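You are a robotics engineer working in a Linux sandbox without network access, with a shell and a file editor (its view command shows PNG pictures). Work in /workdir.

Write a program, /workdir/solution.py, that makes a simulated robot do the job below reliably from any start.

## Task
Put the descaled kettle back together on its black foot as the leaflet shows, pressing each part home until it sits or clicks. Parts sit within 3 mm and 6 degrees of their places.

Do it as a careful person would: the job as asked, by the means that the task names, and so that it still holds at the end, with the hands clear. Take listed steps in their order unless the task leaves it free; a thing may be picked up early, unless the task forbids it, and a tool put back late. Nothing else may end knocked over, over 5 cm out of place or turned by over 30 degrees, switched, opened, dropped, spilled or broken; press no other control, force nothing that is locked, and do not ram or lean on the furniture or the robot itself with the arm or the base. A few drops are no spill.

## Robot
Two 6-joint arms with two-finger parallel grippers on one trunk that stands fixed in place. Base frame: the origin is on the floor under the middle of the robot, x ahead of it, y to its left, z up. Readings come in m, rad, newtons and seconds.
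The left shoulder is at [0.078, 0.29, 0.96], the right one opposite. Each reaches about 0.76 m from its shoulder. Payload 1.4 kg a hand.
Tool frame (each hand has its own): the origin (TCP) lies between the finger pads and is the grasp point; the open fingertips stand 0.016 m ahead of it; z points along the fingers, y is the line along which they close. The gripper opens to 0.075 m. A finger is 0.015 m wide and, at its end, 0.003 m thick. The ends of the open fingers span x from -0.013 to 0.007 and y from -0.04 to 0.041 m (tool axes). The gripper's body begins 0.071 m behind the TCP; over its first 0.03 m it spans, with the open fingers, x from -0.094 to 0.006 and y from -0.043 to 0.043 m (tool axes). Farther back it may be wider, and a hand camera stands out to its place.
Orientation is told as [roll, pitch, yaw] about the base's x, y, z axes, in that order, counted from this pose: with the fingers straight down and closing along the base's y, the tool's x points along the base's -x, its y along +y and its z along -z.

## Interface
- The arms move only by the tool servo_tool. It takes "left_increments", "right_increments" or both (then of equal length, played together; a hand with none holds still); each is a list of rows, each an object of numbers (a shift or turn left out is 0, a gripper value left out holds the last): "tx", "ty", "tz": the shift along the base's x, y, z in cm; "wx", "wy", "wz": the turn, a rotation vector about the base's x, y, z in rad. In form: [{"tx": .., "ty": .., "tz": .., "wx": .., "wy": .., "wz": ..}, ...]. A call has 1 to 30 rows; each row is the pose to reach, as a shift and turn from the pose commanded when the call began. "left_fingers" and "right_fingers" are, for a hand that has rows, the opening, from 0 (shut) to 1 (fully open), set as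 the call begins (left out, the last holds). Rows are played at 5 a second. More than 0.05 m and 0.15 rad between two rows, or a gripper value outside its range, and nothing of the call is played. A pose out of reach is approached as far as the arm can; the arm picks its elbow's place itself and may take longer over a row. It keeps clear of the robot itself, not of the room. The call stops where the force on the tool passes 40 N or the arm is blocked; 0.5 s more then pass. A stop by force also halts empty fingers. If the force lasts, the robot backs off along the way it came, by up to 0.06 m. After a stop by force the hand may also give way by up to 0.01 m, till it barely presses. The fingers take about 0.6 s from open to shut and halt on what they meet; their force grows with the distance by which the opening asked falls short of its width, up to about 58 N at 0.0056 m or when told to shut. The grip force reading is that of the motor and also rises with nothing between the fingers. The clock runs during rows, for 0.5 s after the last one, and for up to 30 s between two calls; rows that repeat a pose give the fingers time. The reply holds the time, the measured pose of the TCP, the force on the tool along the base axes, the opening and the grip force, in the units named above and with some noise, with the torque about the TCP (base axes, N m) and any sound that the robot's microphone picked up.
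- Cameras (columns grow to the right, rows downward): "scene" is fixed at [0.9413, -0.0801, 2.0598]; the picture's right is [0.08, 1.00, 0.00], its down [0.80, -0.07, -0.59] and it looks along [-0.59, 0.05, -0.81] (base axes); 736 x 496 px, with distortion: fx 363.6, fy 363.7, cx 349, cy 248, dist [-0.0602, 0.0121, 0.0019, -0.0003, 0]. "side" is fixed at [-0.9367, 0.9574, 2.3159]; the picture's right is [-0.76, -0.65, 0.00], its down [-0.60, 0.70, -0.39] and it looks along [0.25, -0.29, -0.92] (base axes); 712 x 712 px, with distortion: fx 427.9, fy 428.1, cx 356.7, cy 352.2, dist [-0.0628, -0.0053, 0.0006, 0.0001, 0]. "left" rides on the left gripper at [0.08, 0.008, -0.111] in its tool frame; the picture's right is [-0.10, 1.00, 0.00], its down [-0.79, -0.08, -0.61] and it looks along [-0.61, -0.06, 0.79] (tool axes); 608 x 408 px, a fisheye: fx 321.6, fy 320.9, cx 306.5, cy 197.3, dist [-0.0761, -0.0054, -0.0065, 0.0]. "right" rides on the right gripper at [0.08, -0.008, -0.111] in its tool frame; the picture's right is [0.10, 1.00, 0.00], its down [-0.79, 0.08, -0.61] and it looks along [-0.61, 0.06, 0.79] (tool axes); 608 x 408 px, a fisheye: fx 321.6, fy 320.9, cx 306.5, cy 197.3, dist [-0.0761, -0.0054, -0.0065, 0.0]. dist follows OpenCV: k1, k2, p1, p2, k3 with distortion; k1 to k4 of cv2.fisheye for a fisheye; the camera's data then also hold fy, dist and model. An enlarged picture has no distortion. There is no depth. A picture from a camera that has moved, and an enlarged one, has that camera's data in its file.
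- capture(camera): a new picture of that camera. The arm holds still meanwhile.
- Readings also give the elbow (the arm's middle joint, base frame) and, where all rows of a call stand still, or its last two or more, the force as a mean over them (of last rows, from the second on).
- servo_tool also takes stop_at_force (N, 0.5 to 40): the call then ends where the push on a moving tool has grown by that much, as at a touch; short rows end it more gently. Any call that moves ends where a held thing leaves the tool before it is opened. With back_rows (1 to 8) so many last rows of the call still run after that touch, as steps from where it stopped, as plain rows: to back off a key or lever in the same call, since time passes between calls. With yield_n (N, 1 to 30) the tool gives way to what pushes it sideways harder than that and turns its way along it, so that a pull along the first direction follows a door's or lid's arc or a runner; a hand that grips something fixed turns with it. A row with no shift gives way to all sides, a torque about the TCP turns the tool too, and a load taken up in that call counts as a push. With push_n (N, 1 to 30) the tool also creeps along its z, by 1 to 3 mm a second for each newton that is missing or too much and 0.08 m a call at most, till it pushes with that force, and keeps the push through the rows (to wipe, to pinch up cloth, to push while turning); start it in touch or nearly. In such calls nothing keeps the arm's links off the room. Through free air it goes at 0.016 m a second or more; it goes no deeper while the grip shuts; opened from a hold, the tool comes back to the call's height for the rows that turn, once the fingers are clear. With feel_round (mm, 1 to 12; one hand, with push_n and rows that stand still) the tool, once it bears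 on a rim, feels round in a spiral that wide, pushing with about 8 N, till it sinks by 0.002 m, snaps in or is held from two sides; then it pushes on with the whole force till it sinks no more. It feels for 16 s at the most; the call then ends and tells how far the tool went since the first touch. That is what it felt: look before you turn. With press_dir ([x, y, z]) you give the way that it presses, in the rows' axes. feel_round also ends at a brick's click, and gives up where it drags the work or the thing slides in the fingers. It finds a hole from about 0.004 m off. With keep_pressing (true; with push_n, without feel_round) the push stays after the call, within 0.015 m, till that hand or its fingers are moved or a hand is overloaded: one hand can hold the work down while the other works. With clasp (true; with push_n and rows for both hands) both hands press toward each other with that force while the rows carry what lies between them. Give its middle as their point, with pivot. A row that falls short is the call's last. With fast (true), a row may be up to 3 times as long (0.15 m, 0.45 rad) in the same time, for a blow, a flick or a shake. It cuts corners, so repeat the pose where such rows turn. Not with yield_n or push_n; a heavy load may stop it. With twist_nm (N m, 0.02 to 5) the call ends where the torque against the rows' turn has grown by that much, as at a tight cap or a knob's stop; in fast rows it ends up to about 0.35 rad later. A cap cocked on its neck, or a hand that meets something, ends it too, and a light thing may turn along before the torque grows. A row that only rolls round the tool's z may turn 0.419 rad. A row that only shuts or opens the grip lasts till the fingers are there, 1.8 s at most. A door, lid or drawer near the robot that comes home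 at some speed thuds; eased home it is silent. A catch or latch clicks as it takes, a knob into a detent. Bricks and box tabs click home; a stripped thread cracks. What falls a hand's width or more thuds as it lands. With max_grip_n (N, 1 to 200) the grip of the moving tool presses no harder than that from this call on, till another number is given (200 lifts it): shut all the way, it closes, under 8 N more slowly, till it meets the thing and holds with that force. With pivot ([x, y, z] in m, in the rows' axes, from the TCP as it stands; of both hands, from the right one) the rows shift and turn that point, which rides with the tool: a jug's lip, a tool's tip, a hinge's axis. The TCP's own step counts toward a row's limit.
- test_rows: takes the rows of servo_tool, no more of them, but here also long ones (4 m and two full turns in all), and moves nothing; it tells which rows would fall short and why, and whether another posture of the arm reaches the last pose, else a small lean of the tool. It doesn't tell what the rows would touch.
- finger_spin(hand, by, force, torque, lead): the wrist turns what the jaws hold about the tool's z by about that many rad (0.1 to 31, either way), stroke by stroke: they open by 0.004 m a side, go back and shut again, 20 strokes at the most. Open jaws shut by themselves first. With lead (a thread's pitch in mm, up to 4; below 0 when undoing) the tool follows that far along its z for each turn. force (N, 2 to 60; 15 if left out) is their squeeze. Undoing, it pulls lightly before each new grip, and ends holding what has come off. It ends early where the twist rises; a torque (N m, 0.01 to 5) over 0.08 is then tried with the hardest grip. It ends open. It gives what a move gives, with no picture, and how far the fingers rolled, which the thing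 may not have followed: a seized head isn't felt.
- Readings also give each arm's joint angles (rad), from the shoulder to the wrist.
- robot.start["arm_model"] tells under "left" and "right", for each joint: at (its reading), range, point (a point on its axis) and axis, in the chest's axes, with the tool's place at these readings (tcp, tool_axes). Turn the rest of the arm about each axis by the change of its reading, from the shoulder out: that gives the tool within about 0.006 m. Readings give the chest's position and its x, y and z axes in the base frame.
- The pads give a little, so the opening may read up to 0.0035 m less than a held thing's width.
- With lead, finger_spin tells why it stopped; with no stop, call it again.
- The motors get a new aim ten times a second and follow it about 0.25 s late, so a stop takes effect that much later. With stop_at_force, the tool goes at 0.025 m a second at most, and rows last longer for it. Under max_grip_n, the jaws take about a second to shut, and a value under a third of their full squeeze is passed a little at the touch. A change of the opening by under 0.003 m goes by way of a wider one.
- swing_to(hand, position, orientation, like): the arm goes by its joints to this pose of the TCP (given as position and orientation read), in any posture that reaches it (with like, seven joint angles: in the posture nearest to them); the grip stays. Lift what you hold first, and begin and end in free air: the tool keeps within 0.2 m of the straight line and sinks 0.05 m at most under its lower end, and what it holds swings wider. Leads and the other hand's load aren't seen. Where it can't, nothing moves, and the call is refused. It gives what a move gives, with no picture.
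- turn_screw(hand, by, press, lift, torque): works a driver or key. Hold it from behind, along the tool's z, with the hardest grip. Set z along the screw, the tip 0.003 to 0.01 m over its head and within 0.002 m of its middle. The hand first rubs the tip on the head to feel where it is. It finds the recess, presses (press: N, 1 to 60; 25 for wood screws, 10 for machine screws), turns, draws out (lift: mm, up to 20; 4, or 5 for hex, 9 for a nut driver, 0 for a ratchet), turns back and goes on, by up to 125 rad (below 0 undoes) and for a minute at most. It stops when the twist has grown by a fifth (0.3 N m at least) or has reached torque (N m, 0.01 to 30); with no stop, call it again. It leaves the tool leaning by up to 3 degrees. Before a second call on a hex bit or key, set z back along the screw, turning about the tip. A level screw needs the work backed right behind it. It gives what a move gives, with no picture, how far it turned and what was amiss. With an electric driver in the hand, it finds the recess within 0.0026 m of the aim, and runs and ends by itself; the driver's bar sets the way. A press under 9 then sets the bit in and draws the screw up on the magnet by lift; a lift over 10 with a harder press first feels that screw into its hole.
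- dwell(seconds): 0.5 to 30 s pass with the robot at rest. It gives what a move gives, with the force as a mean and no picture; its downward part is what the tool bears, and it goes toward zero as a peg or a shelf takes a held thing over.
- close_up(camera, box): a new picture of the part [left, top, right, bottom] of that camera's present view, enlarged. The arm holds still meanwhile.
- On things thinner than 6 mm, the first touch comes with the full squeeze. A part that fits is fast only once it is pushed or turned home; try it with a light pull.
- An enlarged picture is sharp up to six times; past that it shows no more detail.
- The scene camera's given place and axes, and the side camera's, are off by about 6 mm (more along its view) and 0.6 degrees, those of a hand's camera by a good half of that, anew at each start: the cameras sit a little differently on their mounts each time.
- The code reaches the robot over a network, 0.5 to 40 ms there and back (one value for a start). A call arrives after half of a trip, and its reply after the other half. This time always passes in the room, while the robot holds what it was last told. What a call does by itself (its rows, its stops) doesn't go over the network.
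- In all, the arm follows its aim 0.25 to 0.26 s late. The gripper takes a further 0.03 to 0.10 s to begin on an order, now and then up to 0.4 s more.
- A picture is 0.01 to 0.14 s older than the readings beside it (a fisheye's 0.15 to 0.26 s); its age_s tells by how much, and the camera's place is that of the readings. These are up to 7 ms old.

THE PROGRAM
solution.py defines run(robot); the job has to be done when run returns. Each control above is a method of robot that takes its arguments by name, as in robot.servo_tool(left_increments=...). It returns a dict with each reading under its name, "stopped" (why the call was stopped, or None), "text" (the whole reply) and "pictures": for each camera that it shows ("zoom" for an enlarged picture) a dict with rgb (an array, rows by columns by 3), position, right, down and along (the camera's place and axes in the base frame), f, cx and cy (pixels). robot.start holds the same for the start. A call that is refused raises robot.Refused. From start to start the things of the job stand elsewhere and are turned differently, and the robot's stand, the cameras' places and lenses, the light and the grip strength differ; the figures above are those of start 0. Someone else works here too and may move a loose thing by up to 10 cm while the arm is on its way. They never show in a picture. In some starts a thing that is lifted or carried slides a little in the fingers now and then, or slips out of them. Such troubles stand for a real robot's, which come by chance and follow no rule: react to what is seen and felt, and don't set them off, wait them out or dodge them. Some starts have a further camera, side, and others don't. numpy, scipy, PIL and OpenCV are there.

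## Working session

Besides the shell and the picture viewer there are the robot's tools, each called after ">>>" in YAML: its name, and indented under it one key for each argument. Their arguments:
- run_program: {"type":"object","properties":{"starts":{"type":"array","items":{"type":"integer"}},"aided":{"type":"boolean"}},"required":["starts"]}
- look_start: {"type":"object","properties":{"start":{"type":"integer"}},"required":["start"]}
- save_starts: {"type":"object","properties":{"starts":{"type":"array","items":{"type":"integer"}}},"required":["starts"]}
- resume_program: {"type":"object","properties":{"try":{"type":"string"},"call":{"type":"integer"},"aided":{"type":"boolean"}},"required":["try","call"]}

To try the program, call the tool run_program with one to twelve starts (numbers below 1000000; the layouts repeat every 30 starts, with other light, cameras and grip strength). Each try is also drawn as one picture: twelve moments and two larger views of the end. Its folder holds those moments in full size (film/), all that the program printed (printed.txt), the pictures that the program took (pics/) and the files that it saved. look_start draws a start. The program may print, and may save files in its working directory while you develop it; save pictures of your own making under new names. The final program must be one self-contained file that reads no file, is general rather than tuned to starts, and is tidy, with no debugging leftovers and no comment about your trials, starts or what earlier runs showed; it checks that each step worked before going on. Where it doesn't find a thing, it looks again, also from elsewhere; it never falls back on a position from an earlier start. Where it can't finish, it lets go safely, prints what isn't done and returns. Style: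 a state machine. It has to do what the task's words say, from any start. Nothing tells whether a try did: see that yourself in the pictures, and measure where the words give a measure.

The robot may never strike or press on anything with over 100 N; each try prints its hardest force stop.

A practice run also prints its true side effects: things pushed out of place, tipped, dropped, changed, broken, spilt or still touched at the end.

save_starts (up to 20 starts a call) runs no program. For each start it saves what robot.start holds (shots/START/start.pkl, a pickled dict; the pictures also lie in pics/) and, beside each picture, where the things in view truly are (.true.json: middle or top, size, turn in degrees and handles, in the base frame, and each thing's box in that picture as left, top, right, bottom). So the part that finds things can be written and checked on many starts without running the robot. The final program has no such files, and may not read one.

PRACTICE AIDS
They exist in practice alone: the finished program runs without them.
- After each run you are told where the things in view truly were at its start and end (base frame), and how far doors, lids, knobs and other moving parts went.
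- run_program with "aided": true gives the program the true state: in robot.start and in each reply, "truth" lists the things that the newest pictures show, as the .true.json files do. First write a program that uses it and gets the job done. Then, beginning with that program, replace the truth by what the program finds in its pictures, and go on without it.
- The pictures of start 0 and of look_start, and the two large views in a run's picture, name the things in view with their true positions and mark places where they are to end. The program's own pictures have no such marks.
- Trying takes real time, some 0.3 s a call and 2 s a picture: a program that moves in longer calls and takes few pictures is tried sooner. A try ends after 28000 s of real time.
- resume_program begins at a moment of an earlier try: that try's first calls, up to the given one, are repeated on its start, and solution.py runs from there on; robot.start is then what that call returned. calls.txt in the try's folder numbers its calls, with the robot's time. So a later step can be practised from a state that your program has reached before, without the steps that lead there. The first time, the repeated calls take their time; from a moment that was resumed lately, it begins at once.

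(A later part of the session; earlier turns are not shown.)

```bash
cd /workdir && for s in 1 4 5 7 8; do echo "--- $s"; grep -E "^X|heard" runs/024_start$s/log.txt | cut -c1-200; done
```

```text
--- 1
   [149] heard: snap
X 202 f3.0 up0.0 yaw0 F[3.1 3.4 4.1] tool[0.3 -0.2 1.3] -0.1| lid z0.9[0.3 -0.1 -0.0] jug z-0.0[0.1 -0.1 -1.4] foot z0.7[-0.3 0.3 0.1] | lid 910/155/0 foo 765/67/0 kno 750/86/0 jug 840/66/0
X 205 f6.0 up0.0 yaw0 F[2.4 2.2 9.8] tool[0.3 0.1 1.3] 0.2| lid z0.4[-0.0 -0.3 0.0] jug z0.2[0.7 -0.4 -1.2] foot z0.9[-0.8 0.7 0.1] | lid 910/155/0 foo 765/67/0 kno 750/86/0 jug 840/66/0
   [206] heard: snap
X 208 f9.0 up0.0 yaw0 F[-4.2 -3.4 9.9] tool[0.0 0.2 0.7] 0.0| lid z-0.5[0.1 0.0 -0.0] jug z0.0[0.8 -0.3 -1.2] foot z1.3[-1.0 0.7 0.1] | lid 909/155/0 foo 765/67/0 kno 750/86/0 jug 840/66/0
X 211 f3.0 up0.0 yaw0 F[-0.5 -0.1 2.7] tool[-0.2 0.3 1.0] -0.3| lid z-0.2[0.5 -0.1 -0.0] jug z-0.3[0.7 -0.5 -1.2] foot z1.7[-1.2 0.9 -0.3] | lid 909/155/0 foo 765/67/0 kno 750/86/0 jug 840/66/0
X 214 f5.0 up0.0 yaw0 F[1.0 2.4 7.2] tool[-0.3 0.1 1.1] 0.1| lid z-0.5[0.2 0.0 -0.0] jug z-0.2[1.1 -0.6 -1.2] foot z1.9[-1.3 1.0 0.0] | lid 909/155/0 foo 765/67/0 kno 750/86/0 jug 840/66/0
X 217 f7.0 up0.0 yaw0 F[-4.4 -3.3 7.3] tool[-0.3 0.2 1.2] 0.1| lid z-0.5[0.2 -0.0 -0.0] jug z-0.4[1.3 -0.4 -1.2] foot z2.2[-1.5 0.9 0.0] | lid 909/155/0 foo 765/67/0 kno 750/86/0 jug 840/66/0
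X 220 f9.0 up0.0 yaw0 F[-2.6 -1.2 11.9] tool[-0.3 0.3 1.2] 0.1| lid z-0.5[0.2 -0.0 -0.0] jug z-0.4[1.5 -0.6 -1.2] foot z2.3[-1.7 1.1 0.1] | lid 909/155/0 foo 765/67/0 kno 750/86/0 jug 840/66/0
X 223 f1.0 up0.0 yaw0 F[-0.6 0.1 4.3] tool[-0.2 0.7 1.7] -0.2| lid z0.2[0.1 0.0 -0.0] jug z-0.6[1.4 -0.7 -1.2] foot z2.4[-1.9 1.2 -0.2] | lid 909/155/0 foo 765/67/0 kno 750/86/0 jug 840/66/0
--- 4
   [162] heard: snap
X 201 f3.0 up0.0 yaw0 F[-0.6 0.7 4.4] tool[-0.1 0.4 1.4] -0.3| lid z0.7[0.2 0.0 0.0] jug z-0.8[0.2 0.2 -4.2] foot z1.2[-0.0 -0.2 0.2] | lid 910/169/0 foo 765/68/0 kno 750/142/0 jug 840/68/0
   [202] heard: snap
X 204 f6.0 up0.0 yaw0 F[-1.6 -1.1 9.6] tool[0.3 0.1 0.4] -0.2| lid z-0.4[-0.0 0.1 -0.0] jug z-0.9[0.3 0.2 -4.0] foot z1.5[-0.1 -0.2 0.0] | lid 909/169/0 foo 765/68/0 kno 750/142/0 jug 840/68/0
X 207 f0.0 up0.0 yaw0 F[0.4 -0.5 1.2] tool[0.3 0.3 0.9] -0.0| lid z-0.4[-0.0 0.1 -0.0] jug z-0.9[0.4 0.1 -4.0] foot z2.0[-0.1 -0.2 0.0] | lid 909/169/0 foo 765/68/0 kno 750/142/0 jug 840/68/0
X 210 f0.0 up1.0 yaw0 F[-1.8 -1.7 -0.2] tool[0.4 0.2 0.8] 0.1| lid z-0.4[-0.0 0.1 -0.0] jug z-1.1[0.4 0.1 -4.1] foot z2.1[-0.2 -0.2 0.1] | lid 909/170/0 foo 765/68/0 kno 750/142/0 jug 840/68/0
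X 213 f0.0 up2.0 yaw0 F[0.9 -0.2 -2.0] tool[0.2 0.3 0.9] -0.1| lid z-0.4[-0.0 0.1 -0.0] jug z-1.1[0.3 0.2 -4.1] foot z2.1[-0.1 -0.2 -0.1] | lid 909/169/0 foo 765/67/0 kno 750/142/0 jug 840/67/0
X 216 f0.0 up4.0 yaw0 F[1.0 -0.3 -4.9] tool[-0.0 0.1 1.0] -0.1| lid z-0.3[-0.0 0.1 0.0] jug z-1.2[0.4 0.2 -4.2] foot z2.3[-0.1 -0.2 -0.1] | lid 909/169/0 foo 765/67/0 kno 750/142/0 jug 840/67/0
X 219 f0.0 up6.0 yaw0 F[-2.2 -1.6 -5.5] tool[-1.1 -1.1 0.9] -0.1| lid z-0.3[-0.0 0.1 -0.0] jug z-0.8[0.2 0.1 -1.3] foot z1.8[0.0 -0.0 -2.9] | lid 909/169/0 foo 765/67/0 kno 750/142/0 jug 840/67/0
X 222 f0.0 up9.0 yaw0 F[-0.1 -0.1 -3.8] tool[-3.6 -3.2 1.7] -0.1| lid z-0.3[-0.0 0.1 -0.0] jug z-0.7[0.4 0.0 -1.1] foot z2.3[-0.4 0.3 -2.9] | lid 910/169/0 foo 765/67/0 kno 750/142/0 jug 840/67/0
X 225 f0.0 up12.0 yaw0 F[-0.2 -0.9 -6.4] tool[-5.8 -5.3 1.7] 0.0| lid z-0.3[-0.0 0.0 -0.0] jug z-0.8[0.4 -0.0 -1.1] foot z2.2[-0.5 0.4 -2.8] | lid 910/170/1 foo 765/68/1 kno 750/142/0 jug 840/68/1
X 228 f0.0 up16.0 yaw0 F[1.1 1.9 -3.7] tool[-8.4 -7.4 3.7] -0.2| lid z-0.3[-0.0 0.0 -0.0] jug z-0.7[0.2 0.4 -1.4] foot z4.0[-0.7 0.5 -2.9] | lid 912/169/1 foo 767/67/1 kno 750/142/0 jug 842/67/1
X 231 f0.0 up0.0 yaw0 F[1.6 -0.4 2.8] tool[-7.5 -6.7 3.0] 0.1| lid z-0.3[0.0 0.0 -0.0] jug z-0.8[0.2 0.5 -1.4] foot z3.7[-1.5 1.1 -2.1] | lid 911/170/2 foo 766/68/2 kno 750/142/0 jug 841/68/2
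X 234 f3.0 up0.0 yaw0 F[-2.3 -2.3 7.8] tool[-7.2 -7.2 2.6] -0.1| lid z-0.3[-0.0 0.1 -0.0] jug z-0.8[0.3 0.4 -1.3] foot z3.3[-1.3 1.3 -2.7] | lid 911/169/2 foo 766/68/2 kno 750/142/0 jug 841/67/2
X 237 f1.0 up0.0 yaw2 F[-2.4 -1.9 5.0] tool[-6.3 -7.5 2.7] 1.5| lid z-0.3[-0.0 0.1 -0.0] jug z-0.9[0.3 0.1 -1.2] foot z3.5[-1.6 1.3 -0.9] | lid 911/171/2 foo 766/69/2 kno 750/142/0 jug 841/69/2
X 240 f1.0 up0.0 yaw5 F[-2.1 -1.5 5.5] tool[-4.3 -8.9 2.6] 4.5| lid z-0.3[-0.0 0.1 -0.0] jug z-0.9[0.4 0.2 -1.1] foot z3.4[-1.7 1.1 1.9] | lid 911/174/2 foo 766/72/2 kno 750/142/0 jug 841/72/2
X 243 f1.0 up0.0 yaw9 F[-4.3 -2.8 4.6] tool[-2.1 -9.7 2.8] 8.2| lid z-0.4[-0.0 0.1 -0.0] jug z-0.9[0.4 0.2 -1.0] foot z3.7[-2.0 0.8 5.5] | lid 911/178/2 foo 766/76/2 kno 750/142/0 jug 841/76/2
X 247 f1.0 up0.0 yaw-5 F[-2.9 -2.9 4.0] tool[-8.3 -1.9 2.3] -4.4| lid z-0.3[0.0 0.1 -0.0] jug z-0.7[0.2 0.4 -1.6] foot z2.9[-1.0 1.2 -6.5] | lid 911/165/2 foo 766/63/2 kno 750/142/0 jug 840/63/2
X 250 f1.0 up0.0 yaw0 F[-0.6 0.8 7.0] tool[-5.2 -4.3 2.4] -0.3| lid z-0.3[-0.0 0.1 -0.0] jug z-0.8[0.3 0.2 -1.2] foot z3.2[-1.2 1.5 -2.6] | lid 911/169/2 foo 766/68/2 kno 750/142/0 jug 840/68/2
--- 5
   [163] heard: snap
   [209] heard: snap
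X 254 f0.0 up0.0 yaw0 F[0.0 0.8 1.9] tool[-0.4 0.0 0.5] 0.3| kno z0.9[-0.1 0.1 0.0] lid z-0.1[0.3 -0.3 -0.0] jug z-0.8[0.5 0.2 -0.4] foot z0.0[-0.5 -0.3 0.2] | lid 909/-179/0 foo 765/61/0 kno 922/10/1
X 257 f0.7 up0.0 yaw0 F[-4.2 -3.1 0.2] tool[-0.5 -0.2 0.2] -0.1| kno z0.7[-0.1 0.3 0.0] lid z-0.0[0.3 -0.4 0.0] jug z-1.0[0.7 0.5 -0.3] foot z-0.1[-0.6 -0.5 0.1] | lid 909/-179/0 foo 765/61/0 kno 922/
X 260 f1.4 up0.0 yaw0 F[-3.0 -2.0 0.8] tool[-0.7 -0.4 -0.1] 0.2| kno z0.6[0.0 -0.1 -0.0] lid z-0.0[0.2 -0.2 -0.0] jug z-1.0[0.7 0.5 -0.3] foot z-0.2[-0.6 -0.6 0.1] | lid 909/-179/0 foo 765/61/0 kno 92
   [261] heard: snap
X 263 f2.0 up0.0 yaw0 F[-3.8 -2.9 1.3] tool[-0.9 0.1 -0.9] 0.2| kno z0.0[0.6 -0.5 0.0] lid z0.0[0.4 -0.6 0.0] jug z-1.0[0.5 0.7 -0.4] foot z-0.1[-0.6 -0.6 0.1] | lid 909/-179/0 foo 765/61/0 kno 921/10
X 266 f3.0 up0.0 yaw0 F[2.2 2.6 3.9] tool[-1.2 -0.2 -1.0] 0.1| kno z0.1[0.9 -0.8 0.0] lid z-0.0[0.4 -0.4 0.0] jug z-1.0[0.6 0.7 -0.4] foot z-0.2[-0.6 -0.7 0.0] | lid 909/-179/0 foo 765/61/0 kno 921/10
X 269 f5.0 up0.0 yaw0 F[-2.1 -2.9 4.8] tool[-1.1 0.0 -1.2] 0.1| kno z0.1[0.8 -0.8 0.0] lid z-0.1[0.4 -0.6 0.0] jug z-0.9[0.6 0.7 -0.4] foot z-0.3[-0.6 -0.6 0.0] | lid 909/-179/0 foo 765/61/0 kno 921/1
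X 272 f7.0 up0.0 yaw0 F[1.2 0.2 7.1] tool[-1.1 0.0 -1.1] 0.0| kno z0.3[0.8 -1.0 -0.0] lid z0.0[0.4 -0.5 -0.0] jug z-0.8[0.5 0.7 -0.2] foot z-0.6[-0.6 -0.6 -0.1] | lid 909/-179/0 foo 765/61/0 kno 921/1
X 275 f9.0 up0.0 yaw0 F[2.8 1.1 11.0] tool[-1.2 0.1 -1.1] 0.1| kno z0.1[0.8 -0.8 0.0] lid z0.1[0.4 -0.5 0.0] jug z-0.9[0.6 0.7 -0.3] foot z-0.4[-0.6 -0.5 -0.0] | lid 909/-179/0 foo 765/61/0 kno 921/10
X 278 f12.0 up0.0 yaw0 F[-5.2 -3.8 14.4] tool[-1.0 0.1 -1.3] 0.1| kno z0.1[0.6 -0.4 0.0] lid z0.1[0.3 -0.5 -0.0] jug z-0.8[0.6 0.7 -0.1] foot z-0.8[-0.6 -0.4 -0.1] | lid 909/-179/0 foo 765/61/0 kno 92
X 281 f16.0 up0.0 yaw0 F[-3.3 -3.4 20.2] tool[-1.0 0.1 -1.7] 0.1| kno z0.2[0.7 -0.5 0.0] lid z0.0[0.4 -0.6 -0.0] jug z-0.8[0.5 0.7 -0.2] foot z-1.0[-0.6 -0.5 -0.0] | lid 909/-179/0 foo 765/61/0 kno 92
X 284 f22.0 up0.0 yaw0 F[-0.9 -2.2 24.8] tool[-1.0 -0.0 -2.0] 0.1| kno z0.1[0.8 -0.3 -0.0] lid z0.1[0.5 -0.6 -0.0] jug z-0.6[0.5 0.8 -0.2] foot z-1.5[-0.6 -0.4 0.0] | lid 909/-179/0 foo 765/61/0 kno 9
X 287 f30.0 up0.0 yaw0 F[-2.2 -3.4 27.8] tool[-0.6 -0.1 -9.6] -0.2| kno z-2.5[0.4 0.2 -0.0] lid z0.1[0.4 -0.5 -0.0] jug z-0.4[0.2 1.1 -0.2] foot z-1.8[-0.3 -0.7 0.1] | lid 909/-179/0 foo 765/61/0 kno 
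X 290 f1.0 up0.0 yaw0 F[2.3 0.4 -2.0] tool[-1.2 0.9 -8.6] -0.1| kno z-2.0[0.6 -0.4 0.0] lid z-0.3[0.2 -0.2 0.0] jug z-0.7[0.1 0.8 -0.5] foot z-0.2[-0.0 -0.9 0.3] | lid 909/-179/0 foo 765/61/0 kno 921/
X 293 f0.0 up0.0 yaw0 F[-1.1 0.1 -6.0] tool[-2.1 -1.2 -8.7] -0.0| kno z-2.0[0.7 -0.4 -0.0] lid z-1.0[0.7 -0.4 -0.0] jug z-0.8[-0.2 1.0 -0.0] foot z0.6[-0.5 -0.5 0.4] | lid 910/-179/1 foo 765/62/1 kno 
X 296 f0.0 up1.0 yaw0 F[-0.7 -1.2 -6.2] tool[-5.4 -2.4 -6.7] 0.1| kno z-1.8[0.8 -0.5 -0.0] lid z-0.5[0.2 0.5 -0.0] jug z-1.1[-0.6 1.1 -0.2] foot z2.2[-0.4 -0.2 0.5] | lid 910/-178/1 foo 766/62/1 kno 9
X 299 f0.0 up2.0 yaw0 F[4.2 2.7 -2.3] tool[-5.0 -3.4 -7.7] 0.3| kno z-1.7[0.7 -0.4 -0.0] lid z-1.0[0.7 -0.4 -0.0] jug z-1.0[0.0 1.1 -0.0] foot z1.9[-1.4 0.2 0.7] | lid 910/-178/1 foo 766/62/1 kno 922/
X 302 f0.0 up4.0 yaw0 F[-1.9 -1.6 -5.7] tool[-6.1 -4.1 -3.6] 0.1| kno z-1.6[0.7 -0.2 -0.0] lid z-0.4[0.1 -0.1 0.0] jug z-0.6[-0.0 0.9 -0.4] foot z5.0[-1.2 0.4 0.7] | lid 914/-179/2 foo 770/62/2 kno 92
X 305 f0.0 up6.0 yaw0 F[0.2 0.8 -4.7] tool[-5.2 -4.9 -3.3] -0.2| kno z-1.4[0.6 -0.2 -0.0] lid z-0.4[0.1 -0.1 0.0] jug z-0.8[0.4 0.3 -0.2] foot z5.5[-1.8 0.9 0.2] | lid 914/-179/2 foo 770/61/2 kno 926/
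X 308 f0.0 up9.0 yaw0 F[-0.2 -0.2 -5.9] tool[-6.4 -3.7 -2.6] 0.5| kno z-1.0[0.6 -0.1 -0.0] lid z-0.3[0.1 -0.1 -0.0] jug z-1.2[0.6 0.0 -0.1] foot z6.4[-1.7 1.4 0.9] | lid 915/-178/2 foo 770/62/2 kno 92
X 311 f0.0 up12.0 yaw0 F[0.3 -0.1 -4.9] tool[-7.3 -4.4 1.5] 0.2| kno z-0.6[0.6 -0.1 -0.0] lid z-0.3[0.0 -0.0 -0.0] jug z-1.1[0.4 -0.1 -0.0] foot z10.5[-2.0 1.5 0.4] | lid 919/-179/2 foo 774/62/2 kno 9
X 314 f0.0 up16.0 yaw0 F[-1.1 -0.4 -6.4] tool[-5.9 -3.9 3.6] 0.0| kno z-0.3[0.8 0.2 -0.0] lid z-0.2[-0.0 -0.0 0.0] jug z-1.2[0.1 -0.2 -0.0] foot z12.4[-1.3 1.6 0.2] | lid 921/-179/2 foo 777/61/2 kno 9
X 317 f0.0 up0.0 yaw0 F[2.5 1.2 -3.3] tool[-6.0 -5.3 0.3] 0.0| kno z-0.6[0.7 0.4 -0.0] lid z-0.2[0.2 -0.1 -0.0] jug z-1.7[0.0 -0.5 -0.0] foot z9.8[-0.9 1.4 0.3] | lid 911/-179/2 foo 766/61/2 kno 922/1
X 320 f3.0 up0.0 yaw0 F[0.8 -0.4 7.4] tool[-5.6 -3.2 -7.0] 0.1| kno z-0.4[0.7 0.5 -0.0] lid z-0.5[0.1 -0.1 0.0] jug z-1.9[0.1 -0.3 -0.1] foot z2.8[-1.3 1.2 0.4] | lid 910/-179/2 foo 766/62/2 kno 922/1
--- 7
   [219] heard: snap
   [273] heard: snap
   [308] heard: snap
X 310 f3.0 up0.0 yaw0 F[2.0 1.9 7.7] tool[0.5 -0.0 0.0] 0.0| kno z0.2[-0.1 0.1 -0.0] lid z1.0[0.1 0.2 -0.0] jug z-0.3[0.9 -1.1 -0.1] foot z0.3[-0.7 0.5 -0.0] | lid 910/-106/0 foo 765/67/0 kno 922/-142
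X 313 f0.0 up0.0 yaw0 F[2.4 1.4 1.6] tool[0.0 0.2 0.6] -0.2| kno z0.3[-0.3 -0.4 0.0] lid z1.0[0.1 0.3 -0.0] jug z-0.7[1.2 -1.3 0.2] foot z1.2[-1.1 0.6 -0.3] | lid 910/-106/0 foo 765/67/0 kno 922/-143/
X 316 f0.0 up1.0 yaw0 F[0.2 1.4 -1.4] tool[0.1 0.4 0.7] 0.2| kno z0.3[-0.4 -0.5 0.0] lid z1.0[0.1 0.2 -0.0] jug z-0.8[1.2 -1.4 0.3] foot z1.5[-1.2 0.6 -0.1] | lid 910/-105/0 foo 765/67/0 kno 922/-142/
X 319 f0.0 up2.0 yaw0 F[-2.1 -1.7 -5.0] tool[-0.4 -0.4 0.7] 0.1| kno z0.4[-0.3 -0.4 0.0] lid z0.9[0.1 0.3 -0.0] jug z-0.9[1.3 -1.4 0.5] foot z1.7[-1.4 0.8 -0.4] | lid 911/-106/0 foo 765/67/0 kno 922/-
X 322 f0.0 up4.0 yaw0 F[-1.2 -1.6 -5.2] tool[-2.2 -2.3 1.5] -0.2| kno z0.3[-0.3 -0.1 0.0] lid z1.0[0.1 0.2 -0.0] jug z-0.1[0.6 -0.8 -0.3] foot z1.6[-1.1 0.6 0.2] | lid 911/-106/1 foo 766/67/1 kno 923/
X 325 f0.0 up6.0 yaw0 F[-1.2 -2.3 -5.8] tool[-2.1 -0.9 2.7] 0.3| kno z0.3[-0.2 -0.1 0.0] lid z1.0[0.1 0.2 -0.0] jug z-0.3[1.0 -1.1 -0.0] foot z2.9[-1.5 0.9 0.4] | lid 912/-105/1 foo 767/68/1 kno 924/-
X 328 f0.0 up9.0 yaw0 F[-2.8 -2.0 -6.4] tool[-3.0 -2.9 5.4] -0.2| kno z0.3[-0.2 -0.1 0.0] lid z1.0[0.0 0.3 -0.0] jug z0.0[0.6 -0.5 -0.4] foot z5.4[-1.1 0.9 0.2] | lid 915/-106/1 foo 769/67/1 kno 926/-
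X 331 f0.0 up12.0 yaw0 F[-1.7 -2.6 -6.3] tool[-2.0 -0.7 8.5] 0.3| kno z0.3[-0.1 -0.0 0.0] lid z1.0[0.0 0.3 -0.0] jug z0.0[0.6 -0.6 -0.4] foot z8.6[-0.9 0.7 0.8] | lid 918/-105/1 foo 772/67/1 kno 930/-
X 334 f0.0 up16.0 yaw0 F[-0.3 -0.7 -4.5] tool[-5.2 -1.5 12.8] -0.3| kno z1.6[0.5 1.8 -0.0] lid z-0.1[-0.5 -1.4 0.0] jug z0.9[0.2 -0.7 -0.8] foot z12.2[-0.9 0.7 0.7] | lid 922/-106/1 foo 776/67/1 kno 9
X 337 f0.0 up0.0 yaw0 F[1.0 4.7 5.2] tool[-5.5 -3.1 3.3] 0.1| kno z0.4[-0.3 0.0 0.0] lid z0.9[0.1 0.2 -0.0] jug z-0.2[0.8 -0.9 -0.2] foot z3.8[-1.7 2.3 0.3] | lid 912/-106/2 foo 767/67/2 kno 924/-143/
X 340 f3.0 up0.0 yaw0 F[1.6 2.3 5.7] tool[-7.3 -3.9 2.7] -0.1| kno z0.3[-0.3 0.1 0.0] lid z1.0[0.1 0.2 -0.0] jug z-0.0[0.7 -0.9 -0.3] foot z2.8[-1.2 1.7 0.2] | lid 912/-106/2 foo 766/67/2 kno 923/-143
--- 8
X 172 f3.0 up0.0 yaw0 F[-1.5 1.5 2.1] tool[-0.7 0.1 2.7] 0.3| jug z0.9[0.1 -0.4 0.3] foot z1.7[0.0 0.2 0.1] | foo 765/60/0 jug 840/60/0
   [173] heard: snap
X 175 f6.0 up0.0 yaw0 F[-5.7 3.3 5.2] tool[-0.3 -0.4 2.2] -0.0| jug z0.2[0.3 -1.4 0.1] foot z2.1[-0.2 1.3 0.1] | foo 765/60/0 jug 840/60/0
X 178 f3.0 up0.0 yaw0 F[-2.9 0.5 3.5] tool[-0.2 -0.7 2.5] 0.0| jug z0.1[0.5 -1.3 0.1] foot z2.4[-0.4 1.2 0.1] | foo 765/60/0 jug 840/60/0
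X 181 f5.0 up0.0 yaw0 F[1.6 -1.6 8.4] tool[0.0 -0.9 2.5] -0.0| jug z0.1[0.6 -1.2 0.2] foot z2.6[-0.5 1.2 0.0] | foo 765/60/0 jug 840/60/0
X 184 f7.0 up0.0 yaw0 F[0.2 -0.5 9.4] tool[0.2 -1.1 2.6] -0.2| jug z-0.0[0.7 -1.1 0.1] foot z2.8[-0.6 1.2 -0.0] | foo 765/59/0 jug 840/60/0
X 187 f9.0 up0.0 yaw0 F[-6.2 3.5 8.8] tool[0.4 -1.5 2.7] -0.1| jug z-0.0[0.6 -1.2 0.1] foot z2.8[-0.4 1.2 -0.1] | foo 765/59/0 jug 840/60/0
X 190 f12.0 up0.0 yaw0 F[-2.0 -0.7 14.4] tool[1.0 -1.8 2.6] -0.6| jug z0.1[0.4 -1.3 0.1] foot z2.8[-0.1 1.5 -0.4] | foo 765/59/0 jug 840/59/0
X 193 f16.0 up0.0 yaw0 F[-1.2 2.1 19.0] tool[3.0 -1.9 2.6] -0.8| jug z1.0[0.4 0.3 0.3] foot z2.7[-0.1 0.5 -0.6] | foo 766/59/1 jug 840/59/1
X 196 f1.0 up0.0 yaw0 F[1.9 -1.5 3.0] tool[1.4 -2.9 3.1] -0.3| jug z4.1[2.0 -2.1 -0.1] foot z-0.7[-1.4 2.2 -0.5] | foo 765/59/1 jug 840/59/1
X 199 f0.0 up0.0 yaw0 F[-4.2 3.5 -1.7] tool[1.4 -2.7 3.2] -0.1| jug z4.1[2.3 -2.2 -0.0] foot z-0.7[-1.6 2.2 -0.5] | foo 766/59/1 jug 840/59/1
X 202 f0.0 up0.0 yaw0 F[-5.8 4.9 -4.6] tool[1.5 -2.4 3.5] -0.1| jug z3.8[2.1 -2.3 0.1] foot z-0.1[-1.2 2.4 -0.6] | foo 766/59/1 jug 840/59/1
X 205 f3.0 up0.0 yaw0 F[1.3 -0.3 4.0] tool[1.9 -2.7 3.3] -0.5| jug z2.5[1.4 -1.9 -0.5] foot z1.0[-0.5 2.0 -0.4] | foo 766/59/1 jug 840/59/1
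X 208 f1.0 up0.0 yaw2 F[5.9 -2.6 0.3] tool[0.5 -2.0 3.4] 1.7| jug z4.1[1.8 -2.1 1.9] foot z-0.4[-1.1 2.4 -0.5] | foo 766/61/1 jug 840/61/1
X 211 f1.0 up0.0 yaw5 F[5.1 -3.4 -1.7] tool[-1.4 -0.8 3.3] 4.3| jug z5.6[2.5 -2.3 5.0] foot z-2.1[-1.9 2.6 -1.0] | foo 765/64/1 jug 840/64/1
X 214 f1.0 up0.0 yaw9 F[3.1 -2.0 -2.4] tool[-2.5 2.0 3.4] 8.2| jug z6.0[2.7 -2.6 7.7] foot z-2.4[-2.3 2.8 0.1] | foo 765/67/0 jug 840/68/0
X 218 f1.0 up0.0 yaw-5 F[-3.3 1.5 -1.9] tool[7.6 -7.3 3.9] -4.4| jug z4.4[3.3 -2.9 -5.2] foot z-0.7[-2.6 2.3 0.5] | foo 766/55/0 jug 840/55/0
X 221 f1.0 up0.0 yaw0 F[1.7 -0.5 -1.6] tool[3.4 -3.4 3.5] -0.3| jug z1.1[1.9 -1.1 -0.8] foot z2.1[-1.4 0.7 0.2] | foo 765/59/0 jug 840/59/0
```

```bash
cd /workdir && for f in runs/0{1,2}*/log.txt; do if grep -q "PUT_IN switch" $f; then echo "--- $f"; awk '/PUT_IN switch/{p=1} p' $f | grep -E "^== (PUT_IN|PRESS)|heard|bear [1-9]" | sed -e 's/head pan.*| //' -e 's/cpu.*//' -e 's/short.*//' | tr '\n' ';' | sed 's/  */ /g' | cut -c1-2500; echo; fi; done
```

```text
--- runs/020_start0/log.txt
== PUT_IN switch block call 334 t 682 ; bear 2: Fz 2.7 ;== PRESS switch block call 355 t 716 ; [361] heard: snap; bear 10: Fz 8.8 ;== PUT_IN rocker cap call 378 t 765 ;

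--- runs/020_start3/log.txt
== PUT_IN switch block call 286 t 552 ; bear 2: Fz 5.3 ; [318] heard: snap; bear 2: Fz 0.7 ;== PRESS switch block call 322 t 610 ; bear 10: Fz 12.8 ; bear 16: Fz 18.1 ; bear 24: Fz 25.9 ;== PRESS switch block call 347 t 662 ; bear 10: Fz 8.9 ;== PUT_IN lid call 375 t 722 ; [397] heard: snap; bear 2: Fz 1.8 ; [400] heard: snap;== PRESS lid call 401 t 768 ; bear 10: Fz 10.2 ;== PUT_IN knob call 428 t 811 ; bear 2: Fz 3.0 ;== PRESS knob call 446 t 843 ; [451] heard: snap; bear 10: Fz 11.2 ;

--- runs/020_start4/log.txt
== PUT_IN switch block call 274 t 554 ; bear 2: Fz 5.8 ;== PRESS switch block call 287 t 580 ; [292] heard: snap; bear 10: Fz 12.4 ; bear 1: Fz 4.7 ;== PUT_IN rocker cap call 340 t 685 ; bear 2: Fz 8.1 ; bear 2: Fz 2.8 ;== PRESS rocker cap call 376 t 738 ; bear 10: Fz 11.1 ; [387] heard: snap, pop; bear 16: Fz 14.7 ; [393] heard: pop; bear 24: Fz 25.8 ; [394] heard: snap;== PUT_IN pilot lens call 413 t 806 ;

--- runs/020_start9/log.txt
== PUT_IN switch block call 281 t 614 ; bear 2: Fz 3.6 ; bear 2: Fz 2.8 ;== PRESS switch block call 317 t 678 ; [322] heard: snap; bear 10: Fz 9.8 ;== PUT_IN rocker cap call 339 t 720 ; bear 2: Fz 2.0 ;== PRESS rocker cap call 357 t 750 ; bear 10: Fz 8.9 ; [371] heard: snap, pop; bear 16: Fz 14.6 ;== PUT_IN pilot lens call 388 t 812 ; [399] heard: snap; bear 2: Fz 1.9 ;== PRESS pilot lens call 403 t 841 ; [408] heard: snap; bear 10: Fz 9.1 ; [414] heard: pop, snap, pop; bear 16: Fz 17.0 ; bear 24: Fz 27.3 ;== PRESS pilot lens call 427 t 897 ; bear 10: Fz 9.6 ;

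--- runs/023_start4/log.txt
== PUT_IN switch block call 808 t 1440 ; [826] heard: snap, pop; bear 3: Fz 6.2 ; bear 6: Fz 8.6 ;== PRESS switch block call 830 t 1480 ; bear 7: Fz 13.5 ; bear 8: Fz 11.7 ; bear 12: Fz 12.9 ; bear 17: Fz 21.3 ;== PUT_IN rocker cap call 872 t 1561 ;== PUT_IN rocker cap call 930 t 1646 ;== PUT_IN rocker cap call 1008 t 1750 ;== PUT_IN rocker cap call 1041 t 1794 ; bear 3: Fz 1.9 ; bear 6: Fz 7.5 ; [1052] heard: thud, thud; [1053] heard: thud;== PRESS rocker cap call 1053 t 1815 ;

--- runs/023_start7/log.txt
== PUT_IN switch block call 898 t 1560 ; [917] heard: snap, pop; bear 3: Fz 6.4 ; bear 6: Fz 6.0 ;== PRESS switch block call 921 t 1609 ; bear 7: Fz 9.2 ; bear 8: Fz 10.6 ; bear 12: Fz 15.6 ; bear 17: Fz 22.0 ;== PUT_IN rocker cap call 962 t 1687 ; bear 3: Fz 3.3 ; bear 6: Fz 6.1 ;== PRESS rocker cap call 982 t 1728 ; bear 7: Fz 10.0 ; [1000] heard: snap; bear 8: Fz 11.2 ; [1004] heard: pop, snap; bear 12: Fz 14.9 ; [1010] heard: pop; bear 17: Fz 24.4 ; [1011] heard: snap;== PUT_IN pilot lens call 1027 t 1815 ; [1041] heard: snap; bear 3: Fz 1.6 ; bear 6: Fz 7.8 ;== PRESS pilot lens call 1048 t 1861 ; bear 7: Fz 7.7 ; [1060] heard: snap, pop; bear 8: Fz 7.6 ; [1068] heard: pop; bear 12: Fz 13.2 ; bear 17: Fz 20.1 ;== PUT_IN lid call 1089 t 1940 ; bear 3: Fz 4.2 ; bear 6: Fz 6.8 ;== PRESS lid call 1108 t 1980 ; [1114] heard: snap; bear 8: Fz 9.5 ; bear 12: Fz 10.5 ; bear 17: Fz 21.0 ;== PUT_IN knob call 1140 t 2036 ; [1155] heard: snap, pop; bear 3: Fz 3.5 ; bear 6: Fz 6.0 ;== PRESS knob call 1159 t 2081 ; bear 8: Fz 12.7 ; bear 12: Fz 19.7 ;

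--- runs/024_start2/log.txt
== PUT_IN switch block call 331 t 728 ; [353] heard: snap, pop; [371] heard: pop; [374] heard: snap;
```

```bash
cd /workdir && cat src/f_parts.py
```

```text
# ------------------------------------------------------------------- parts
# Each part is drawn as it sits in the kettle: z up from its lowest point, x toward the handle.

def foot_shape():
    shape = Shape(2).lathe("black", [(0, 0), (57.5, 0), (57.5, 36), (54.7, 36), (54.7, 44.5), (54.2, 46.2), (53.2, 46.2),
                                     (52.5, 36), (48, 36), (48, 11)])
    shape.mark("any", spokes(np.arange(72) * math.pi / 36) * 47.9 + EZ * 11, EZ).lathe("any", [(48, 11), (0, 11)])
    for side in (-1, 1):
        shape.lathe("any", [(3, 11), (3, 22.5), (1.8, 24.5), (0, 24.5)], (0, side * 31))
        shape.hull("black", [(x, side * y, z) for x in (62, 88) for y, z in ((8.7, 36), (16, 36), (16, 50), (11.5, 50), (8.7, 45))])
    return shape.box("black", (52, 100.5), (-16, 16), (5, 36), 4).finish()


def block_shape():
    shape = Shape(1.2).box("grey", (-15, 15), (-39, 39), (0, 14))
    for side in (-1, 1):
        shape.bore(3.5, (0, side * 31, 14)).bore(8, (0, side * 14, 14))
        shape.bore(3.5, (0, side * 31, 0), -EZ).bore(8, (0, side * 14, 0), -EZ)
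        shape.patch("brass", (side * 11.3, side * 13.8), (-20, 20), 14.3)
    return shape.finish()


def thermostat_shape():
    return Shape(0.8).rod("yellow", 9.5, 8, 18, bevels=(0, 1)).lathe("steel", [(0, 0), (6.5, 0), (7.5, 1.5), (7.5, 8)]).finish()


def plate_shape():
    coil = spokes(np.arange(13) * math.pi / 6)[:, :2] * 3.5 + (29, 6.5)
    shape = Shape(2).rod("steel", 51.5, 0, 3).lathe("copper", coil, smooth=True)
    shape.step = 1.2
    return shape.lathe("steel", [(9, 3), (9, 25), (8, 26), (0, 26)]).finish()


def seal_shape():
    return Shape(1.6).lathe("red", [(46.5, 0), (51.5, 0), (51.5, 16.7), (50.7, 18), (46.5, 18), (46.5, 0)]).finish()


def jug_shape():
    def spout(points):
        x, y, z = points.T / MM
        bulge = np.exp(-(np.arctan2(y, -x) / 0.42) ** 2) * np.clip((z - 95) / 30, 0, 1) ** 2
        return points * (1 + np.outer((np.abs(np.hypot(x, y) - 56.5) < 2) * bulge * 4 / 57, (1, 1, 0)))

    shape = Shape(2).lathe("steel", [(55.5, 0), (57, 0), (57, 125), (55.5, 125), (55.5, 0)])
    shape.step = 1.4
    shape.box("black", (56, 102), (-7.7, 7.7), (0, 15), 2.5).bore(4.3, (95, 0, 15))
    shape.box("black", (56, 80), (-10, 10), (88, 103), 2.5).bore(4.3, (71, 0, 103))
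    shape.rod("black", 10, 14, 44, (0, -70)).bore(7.9, (0, -70, 44))
    shape.rod("black", 9, 40, 70, (38, 0)).bore(6.85, (38, 0, 70))
    shape.box("black", (-49.3, -38.7), (-13.2, 13.2), (58, 62))
    for side in (-1, 1):
        shape.box("black", (-49.3, -38.7), (side * 13.2, side * 26), (58, 98))
        shape.patch("hole", (-46.7, -41.3), (side * 13.2, side * 17.8), 98)
    return shape.finish(spout)


def pipe_shape():
    return Shape(1).rod("cream", 5.5, 0, 70, bevels=(1, 1)).bore(3.5, (0, 0, 70)).finish()


def filter_shape():
    shape = Shape(1).box("cream", (-2, 2), (-17, 17), (0, 50)).box("cream", (2, 18), (-2, 2), (38, 50))
    for side in (-1, 1):
        shape.mark("grey", [(side * 2, y, z) for y, z in ((-13, 5), (13, 5), (13, 35), (-13, 35))], side * EX)
    return shape.finish()


def gauge_shape():
    return Shape(1).rod("blue", 6.5, 0, 96, bevels=(1, 1)).finish()


def handle_shape():
    shape = Shape(1.4).box("black", (-9, 9), (-11.5, 11.5), (12, 106), 5).box("black", (-33, 13), (-14, 14), (100, 119), 4)
    for x, z in ((0, 0), (-24, 90)):
        shape.lathe("black", [(0, z), (2.8, z), (3.8, z + 1.5), (3.8, z + 12)], (x, 0))
    return shape.patch("hole", (-16.5, -3.5), (-5.5, 5.5), 119).finish()


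def peg_corners(x, y, height):
    return [(a * (x - bevel), b * (y - bevel), z) for a in (-1, 1) for b in (-1, 1) for z, bevel in ((0, 1), (1, 0), (height, 0))]


def switch_shape():
    shape = Shape(0.9).box("slate", (-21, 21), (-12, 12), (9, 21), 2.5).hull("slate", peg_corners(6, 5, 9))
    return shape.bore(3.5, (-13, 0, 21)).patch("hole", (4.5, 13.5), (-4.5, 4.5), 21).finish()


def cap_shape():
    return Shape(0.7).box("red", (-11, 11), (-9.5, 9.5), (7, 16.5), 2).hull("red", peg_corners(4, 4, 7)).finish()


def lens_shape():
    return Shape(0.6).lathe("orange", [(0, 0), (2.3, 0), (3, 1), (3, 7), (6, 7), (6, 16), (4, 18.5), (0, 18.5)]).finish()


def lid_shape():
    shape = Shape(2).lathe("black", [(0, 0), (53.4, 0), (54.7, 8), (59.5, 8), (59.5, 11.5), (55, 12), (49, 12), (49, 4), (11, 4)])
    shape.step = 1.2
    return shape.lathe("black", [(11, 4), (11, 16), (7, 16), (7, 28.8), (5.8, 30), (0, 30)]).finish()


def knob_shape():
    return Shape(1).rod("black", 15.8, 0, 21, bevels=(0, 1)).bore(7.5, (0, 0, 0), -EZ).finish()


# The parts come on two boards. One has holders: x, y, half length, half width and height.
BOARD = (160, 135, 8)
HOLDERS = {"cap": (-125, 95, 8.5, 8.5, 7), "lens": (-125, 25, 7.7, 7.7, 7), "near thermostat": (-125, -40, 12, 12, 7),
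           "far thermostat": (-65, -40, 12, 12, 7), "switch": (-60, 25, 9.5, 10.5, 8), "filter": (-50, 100, 21.5, 6.5, 14),
           "pipe": (25, 100, 10, 10, 18), "gauge": (5, 40, 11, 11, 20), "handle": (110, 77, 16, 13.5, 36)}


def board_shape(holders=()):
    length, width, top = BOARD
    shape = Shape(5).box("wood", (-length, length), (-width, width), (0, top))
    shape.step = 1.6
    for x, y, a, b, height in holders:
        shape.box("wood", (x - a, x + a), (y - b, y + b), (top, top + height))
        shape.patch("hole", (x - a + 4, x + a - 4), (y - b + 4, y + b - 4), top + height)
    return shape.finish()


Pinch = namedtuple("Pinch", "point axis width penalty", defaults=[0.0])
Grasp = namedtuple("Grasp", "tool point width penalty")


class Kind:
    """What is known of a sort of part.

    turns: how many turns about its z look alike; entry: mm from first touch to its seat;
    pinches: where it can be held; spots: where it can be pressed; drops: mm above its seat
    at which it may be let go to slide home; paint: the colour that gives it away; twins: turns
    (degrees) after which only details tell it from what it was; askew: the tilt (degrees) that it goes in with.
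    """

    ROUND = 24
    PADS = (((0, 11), 0.5), ((-1, 7), 0.1), ((-2, 2), 0.0), ((-6, 7), 0.8), ((2.5, 12), 1.1), ((-3.5, 12), 1.0),
            ((0, 13.7), 1.6), ((4.2, 13.7), 2.4))

    def __init__(self, shape, paint, turns, entry, pinches, spots, drops=(0, 2, 4), steepest=180, pads=PADS, usual=np.s_[:1],
                 weight=0.2, approach=0, reversible=False, twins=(), askew=1.2):
        self.shape, self.paint, self.turns, self.entry, self.askew = shape, paint, turns, entry * MM, askew
        self.weight, self.centre, self.approach = weight, shape.skin.mean(0), max(approach, entry + 12) * MM
        self.spots, self.drops = np.array(spots, float) * MM, np.array(drops) * MM
        self.spins = np.array([upright(yaw=2 * math.pi * k / turns) for k in range(turns)])
        self.flips = [np.eye(4)] + [turned(np.eye(4), EX * math.pi, shape.middle)] * reversible
        self.twins = [turned(np.eye(4), np.multiply(twin, DEG), shape.middle * EZ) for twin in twins]
        self._take_grasps([grasp for pinch in pinches for grasp in self._grasps(pinch, steepest, pads)])
        self.tree, self.girth = cKDTree(shape.skin), np.median(np.ptp(shape.skin, axis=0)) / 2
        self.rests = self._rests()
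        self.name, self.usual_rests = None, self.rests[usual]
        angles = [self._tipping_angle(rest) / DEG for rest in self.rests]
        self.steady_rests = [(rest, (20 / angle) ** 2) for rest, angle in zip(self.rests, angles) if angle > 10]

    def _grasps(self, pinch, steepest, pads):
        for side in (1, -1)[:1 if self.turns > 1 and not any(pinch.point[:2]) and not pinch.axis[2] else 2]:
            for lean in (np.add.outer((-180, -90, 0, 90), (10, 20, 27, 33, 38, 45, 52, 57, 63, 70, 80, 90))).ravel():
                y = side * pinch.axis
                z = rot(y * lean * DEG) @ (EX if pinch.axis[2] else -EZ)
                R = np.array([np.cross(y, z), y, z]).T
                for (across, ahead), penalty in pads if abs(lean) <= steepest else ():
                    point = np.multiply(pinch.point, MM)
                    yield Grasp(pose(R, point - R @ (across, 0, ahead) * MM), point, pinch.width * MM, pinch.penalty + penalty)

    def variants(self, T):
        """The poses that look like T; a round part's first one has its x level."""
        if self.turns == self.ROUND and abs(T[2, 2]) < 0.999:
            T = T @ upright(yaw=math.atan2(-T[2, 0], T[2, 1]))
        return np.concatenate([T @ flip @ self.spins for flip in self.flips])

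    def _take_grasps(self, grasps):
        self.grasps = grasps
        self.tools, _, self.widths, self.penalties = map(np.array, zip(*grasps))

    def with_holds(self, spurned, present):
        """The same kind, wary of grasps like some that have failed, and with the present one if there is any."""
        kind = copy.copy(self)
        kind._take_grasps(self.grasps + [present] * bool(present))
        for tool in spurned:
            unlike = np.linalg.norm((self.tools - tool) * (1, 1, 1, 150), axis=(1, 2))
            kind.penalties[:len(unlike)] += np.exp(-unlike ** 2)
        return kind

    def tipping_into(self, rest):
        """Poses with a side of the part level, from which it tips into a rest by itself."""
        for side in (EX, EY, -EX, -EY) if self.turns < self.ROUND else [unit(rest[2, :3] * (1, 1, 0))]:
            if 0.8 < rest[2, :3] @ side < 0.95:
                T = turned(rest, swing(rest[:3, :3] @ side, EZ), carry(rest, self.centre))
                yield shifted(T, -EZ * carry(T, self.shape.skin)[:, 2].min())

    def _tipping_angle(self, rest):
        points = carry(rest, np.vstack([self.shape.skin, self.shape.core])) - carry(rest, self.centre)
        depth = -points[:, 2].min()
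        base = points[points[:, 2] < 0.6 * MM - depth] @ spokes(np.arange(16) * math.pi / 8).T
        return math.atan2(base.max(0).min(), depth)

    def _rests(self):
        """The ways it can lie on a level top at z = 0, standing first and then the steadiest."""
        shape = self.shape
        points = np.vstack([shape.skin, shape.core + shape.facing * shape.rounding[:, None]])
        planes = ConvexHull(points - self.centre).equations
        planes = planes[np.argsort(-planes[:, 3])]
        downs = []
        for down, height in zip(planes[:, :3], -planes[:, 3]):
            if all((self.spins[:, :3, :3] @ other @ down).max() < 0.95 for other in downs):
                if (planes[:, :3] @ down * height + planes[:, 3]).max() < 1e-6:
                    downs.append(down)
        rotations = [rot(swing(down, -EZ)) for down in sorted(downs, key=lambda down: down[2] > -0.99)]
        return [pose(R, -np.r_[(R @ shape.middle)[:2], (points @ R[2]).min()]) for R in rotations]


def make_kinds():
    def circle(radius, z):
        return spokes((np.arange(6) + 0.5) * math.pi / 3) * radius + EZ * z

    round_, deep, headings = Kind.ROUND, (((-6, 2), 0.0),), np.outer(range(12, 350, 6), EZ)
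    kinds = {
        "foot": Kind(foot_shape(), "black", 1, 0,
                     [Pinch(out * 52.7 + EZ * 31, out, 9.5) for out in spokes(np.arange(45, 330, 15) * DEG)],
                     [], steepest=50, pads=(((-1, 9), 0.0),), weight=1.2, twins=headings),
        "block": Kind(block_shape(), "grey", 2, 14,
                      [Pinch((0, y, z), EX, 30, y / 24) for y in (0, 12, 24) for z in (10, 4)] + [Pinch((5, 0, 7), EZ, 14, 1)],
                      [(0, 0, 14)], twins=[180 * EX]),
        "thermostat": Kind(thermostat_shape(), "yellow", round_, 8,
                           [Pinch((0, 0, 15.5), EX, 19), Pinch((0, 0, 12.5), EX, 19, 0.3), Pinch((0, 0, 4), EX, 15, 0.5)], [(0, 0, 18)]),
        "plate": Kind(plate_shape(), "copper", round_, 10, [Pinch((0, 0, 18), EX, 18)], [(0, 0, 26)], steepest=60, weight=1.2),
        "seal": Kind(seal_shape(), "red", round_, 7, [Pinch((49, 0, 14), EX, 5)], circle(49, 18), steepest=50),
        "jug": Kind(jug_shape(), "steel", 1, 11,
                    [Pinch(out * 56.2 + EZ * 116, out, 4) for out in spokes(np.r_[45:136:15, -135:-44:15] * DEG)],
                    circle(56.2, 125), steepest=50, pads=deep, weight=2, approach=31, twins=headings, askew=0.8),
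        "pipe": Kind(pipe_shape(), "cream", round_, 26,
                     [Pinch((0, 0, 65), EX, 11), Pinch((0, 0, 50), EX, 11, 0.5), Pinch((0, 0, 35), EX, 11, 0.5)],
                     [(0, 0, 70)], drops=(0, 8, 15), approach=91, reversible=True),
        "filter": Kind(filter_shape(), "cream", 1, 36,
                       [Pinch((0, 0, 45), EY, 34), Pinch((0, 0, 25), EY, 34, 0.5), Pinch((11, 0, 45), EY, 4, 0.5),
                        Pinch((0, 10, 25), EZ, 50, 1), Pinch((0, -10, 25), EZ, 50, 1),
                        Pinch((0, 12, 15), EX, 4, 1), Pinch((0, -12, 15), EX, 4, 1)], [(3, 0, 50)], drops=(0, 12, 22),
                       usual=np.s_[2:5], approach=73),
        "gauge": Kind(gauge_shape(), "blue", round_, 26,
                      [Pinch((0, 0, 88), EX, 13), Pinch((0, 0, 70), EX, 13, 0.5), Pinch((0, 0, 50), EX, 13, 0.5)],
                      [(0, 0, 96)], reversible=True),
        "handle": Kind(handle_shape(), "black", 1, 11,
                       [Pinch((0, 0, z), axis, width, 0.3) for z in (35, 55, 75) for axis, width in ((EX, 18), (EY, 23))]
                       + [Pinch((-10, 0, 110), EY, 28), Pinch((-10, 0, 110), EX, 46, 0.3)], [(-20, 0, 119)],
                       usual=np.s_[:2], weight=0.6, askew=0.5),
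        "switch": Kind(switch_shape(), "slate", 1, 9,
                       [Pinch((0, 0, 16.5), EY, 24), Pinch((0, 0, 16.5), EX, 42, 0.4), Pinch((0, 0, 12), EY, 24, 0.3),
                        Pinch((0, 0, 12), EX, 42, 0.5), Pinch((0, 0, 4), EX, 12, 0.5), Pinch((0, 0, 4), EY, 10, 0.5)],
                       [(-2, 0, 21)], twins=[180 * EZ]),
        "cap": Kind(cap_shape(), "red", 2, 7,
                    [Pinch((0, 0, 14.3), EY, 19), Pinch((0, 0, 14.3), EX, 22), Pinch((0, 0, 10), EY, 19, 0.3),
                     Pinch((0, 0, 10), EX, 22, 0.3), Pinch((0, 0, 2), EY, 8, 0.5), Pinch((0, 0, 2), EX, 8, 0.5)],
                    [(0, 0, 17)], twins=[90 * EZ]),
        "lens": Kind(lens_shape(), "orange", round_, 7, [Pinch((0, 0, 14.3), EX, 12), Pinch((0, 0, 10), EX, 12, 0.3)], [(0, 0, 18.5)]),
        "lid": Kind(lid_shape(), "black", round_, 8, [Pinch((0, 0, 23), EX, 14), Pinch((0, 0, 11), EX, 22, 0.3)],
                    [(0, 0, 30)], steepest=60, weight=0.6),
        "knob": Kind(knob_shape(), "black", round_, 14, [Pinch((0, 0, 13), EX, 32), Pinch((0, 0, 6), EX, 32, 0.3)],
                     [(0, 0, 21)], twins=[180 * EX]),
    }
    for name, kind in kinds.items():
        kind.name = name
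    return kinds


# The leaflet's steps: part, its kind, the part that it sits on, and where on that one (mm).
LEAFLET = [
    ("foot", "foot", None, None),
    ("control block", "block", "foot", (0, 0, 11)),
    ("first thermostat", "thermostat", "control block", (0, 14, 6)),
    ("second thermostat", "thermostat", "control block", (0, -14, 6)),
    ("heating plate", "plate", "foot", (0, 0, 36.5)),
    ("seal ring", "seal", "foot", (0, 0, 39.5)),
    ("jug", "jug", "foot", (0, 0, 36)),
    ("steam pipe", "pipe", "jug", (38, 0, 44)),
    ("limescale filter", "filter", "jug", (-44, 0, 62)),
    ("water gauge", "gauge", "jug", (0, -70, 18)),
    ("handle", "handle", "jug", (95, 0, 4)),
    ("switch block", "switch", "handle", (-9.4, 0, 110)),
    ("rocker cap", "cap", "switch block", (9, 0, 14)),
    ("pilot lens", "lens", "switch block", (-13, 0, 14)),
    ("lid", "lid", "jug", (0, 0, 117.6)),
    ("knob", "knob", "lid", (0, 0, 16)),
]
CLICKING = "thermostat jug handle switch cap lens lid knob".split()

# Cross-sections of a finger in the tool frame: z, its back (x), and its inner and outer face (y from the jaw).
FINGER = np.array([(16, -6.4, 0, 3), (-11.4, -30.4, 0.4, 7.8), (-48.6, -63.8, 2.1, 23.3)])
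FINGER_FRONT = 6


def finger_shape(side):
    sections = [[(x, side * y, min(z, 15.4)) for x in (FINGER_FRONT - 0.6, back + 0.6) for y in (inner + 0.6, outer - 0.6)]
                for z, back, inner, outer in FINGER]
    shape = Shape(1.2).hull("black", sections[0] + sections[1], 0.6).hull("black", sections[1] + sections[2], 0.6)
    shape.step = 6
    shape.box("black", (-90, FINGER_FRONT), (side * 2.1, side * 24), (-68, -50))
    return shape.keep_edges(lambda p, t: (p[:, 2] > 15) | ((np.abs(t[:, 2]) > 0.3) & (p[:, 2] > -48) & (p[:, 0] > -45))).finish()


def palm_shape():
    shape = Shape(4).box("black", (-88, -1), (-43, 43), (-86, -68)).rod("black", 28.5, -230, -86, (-44, 0))
    shape.box("black", (-90, -75), (-43, 43), (-68, -50))
    return shape.keep_edges(lambda p, t: (np.abs(t[:, 2]) > 0.3) & (np.abs(p[:, 2] + 128) < 13)).finish()
```

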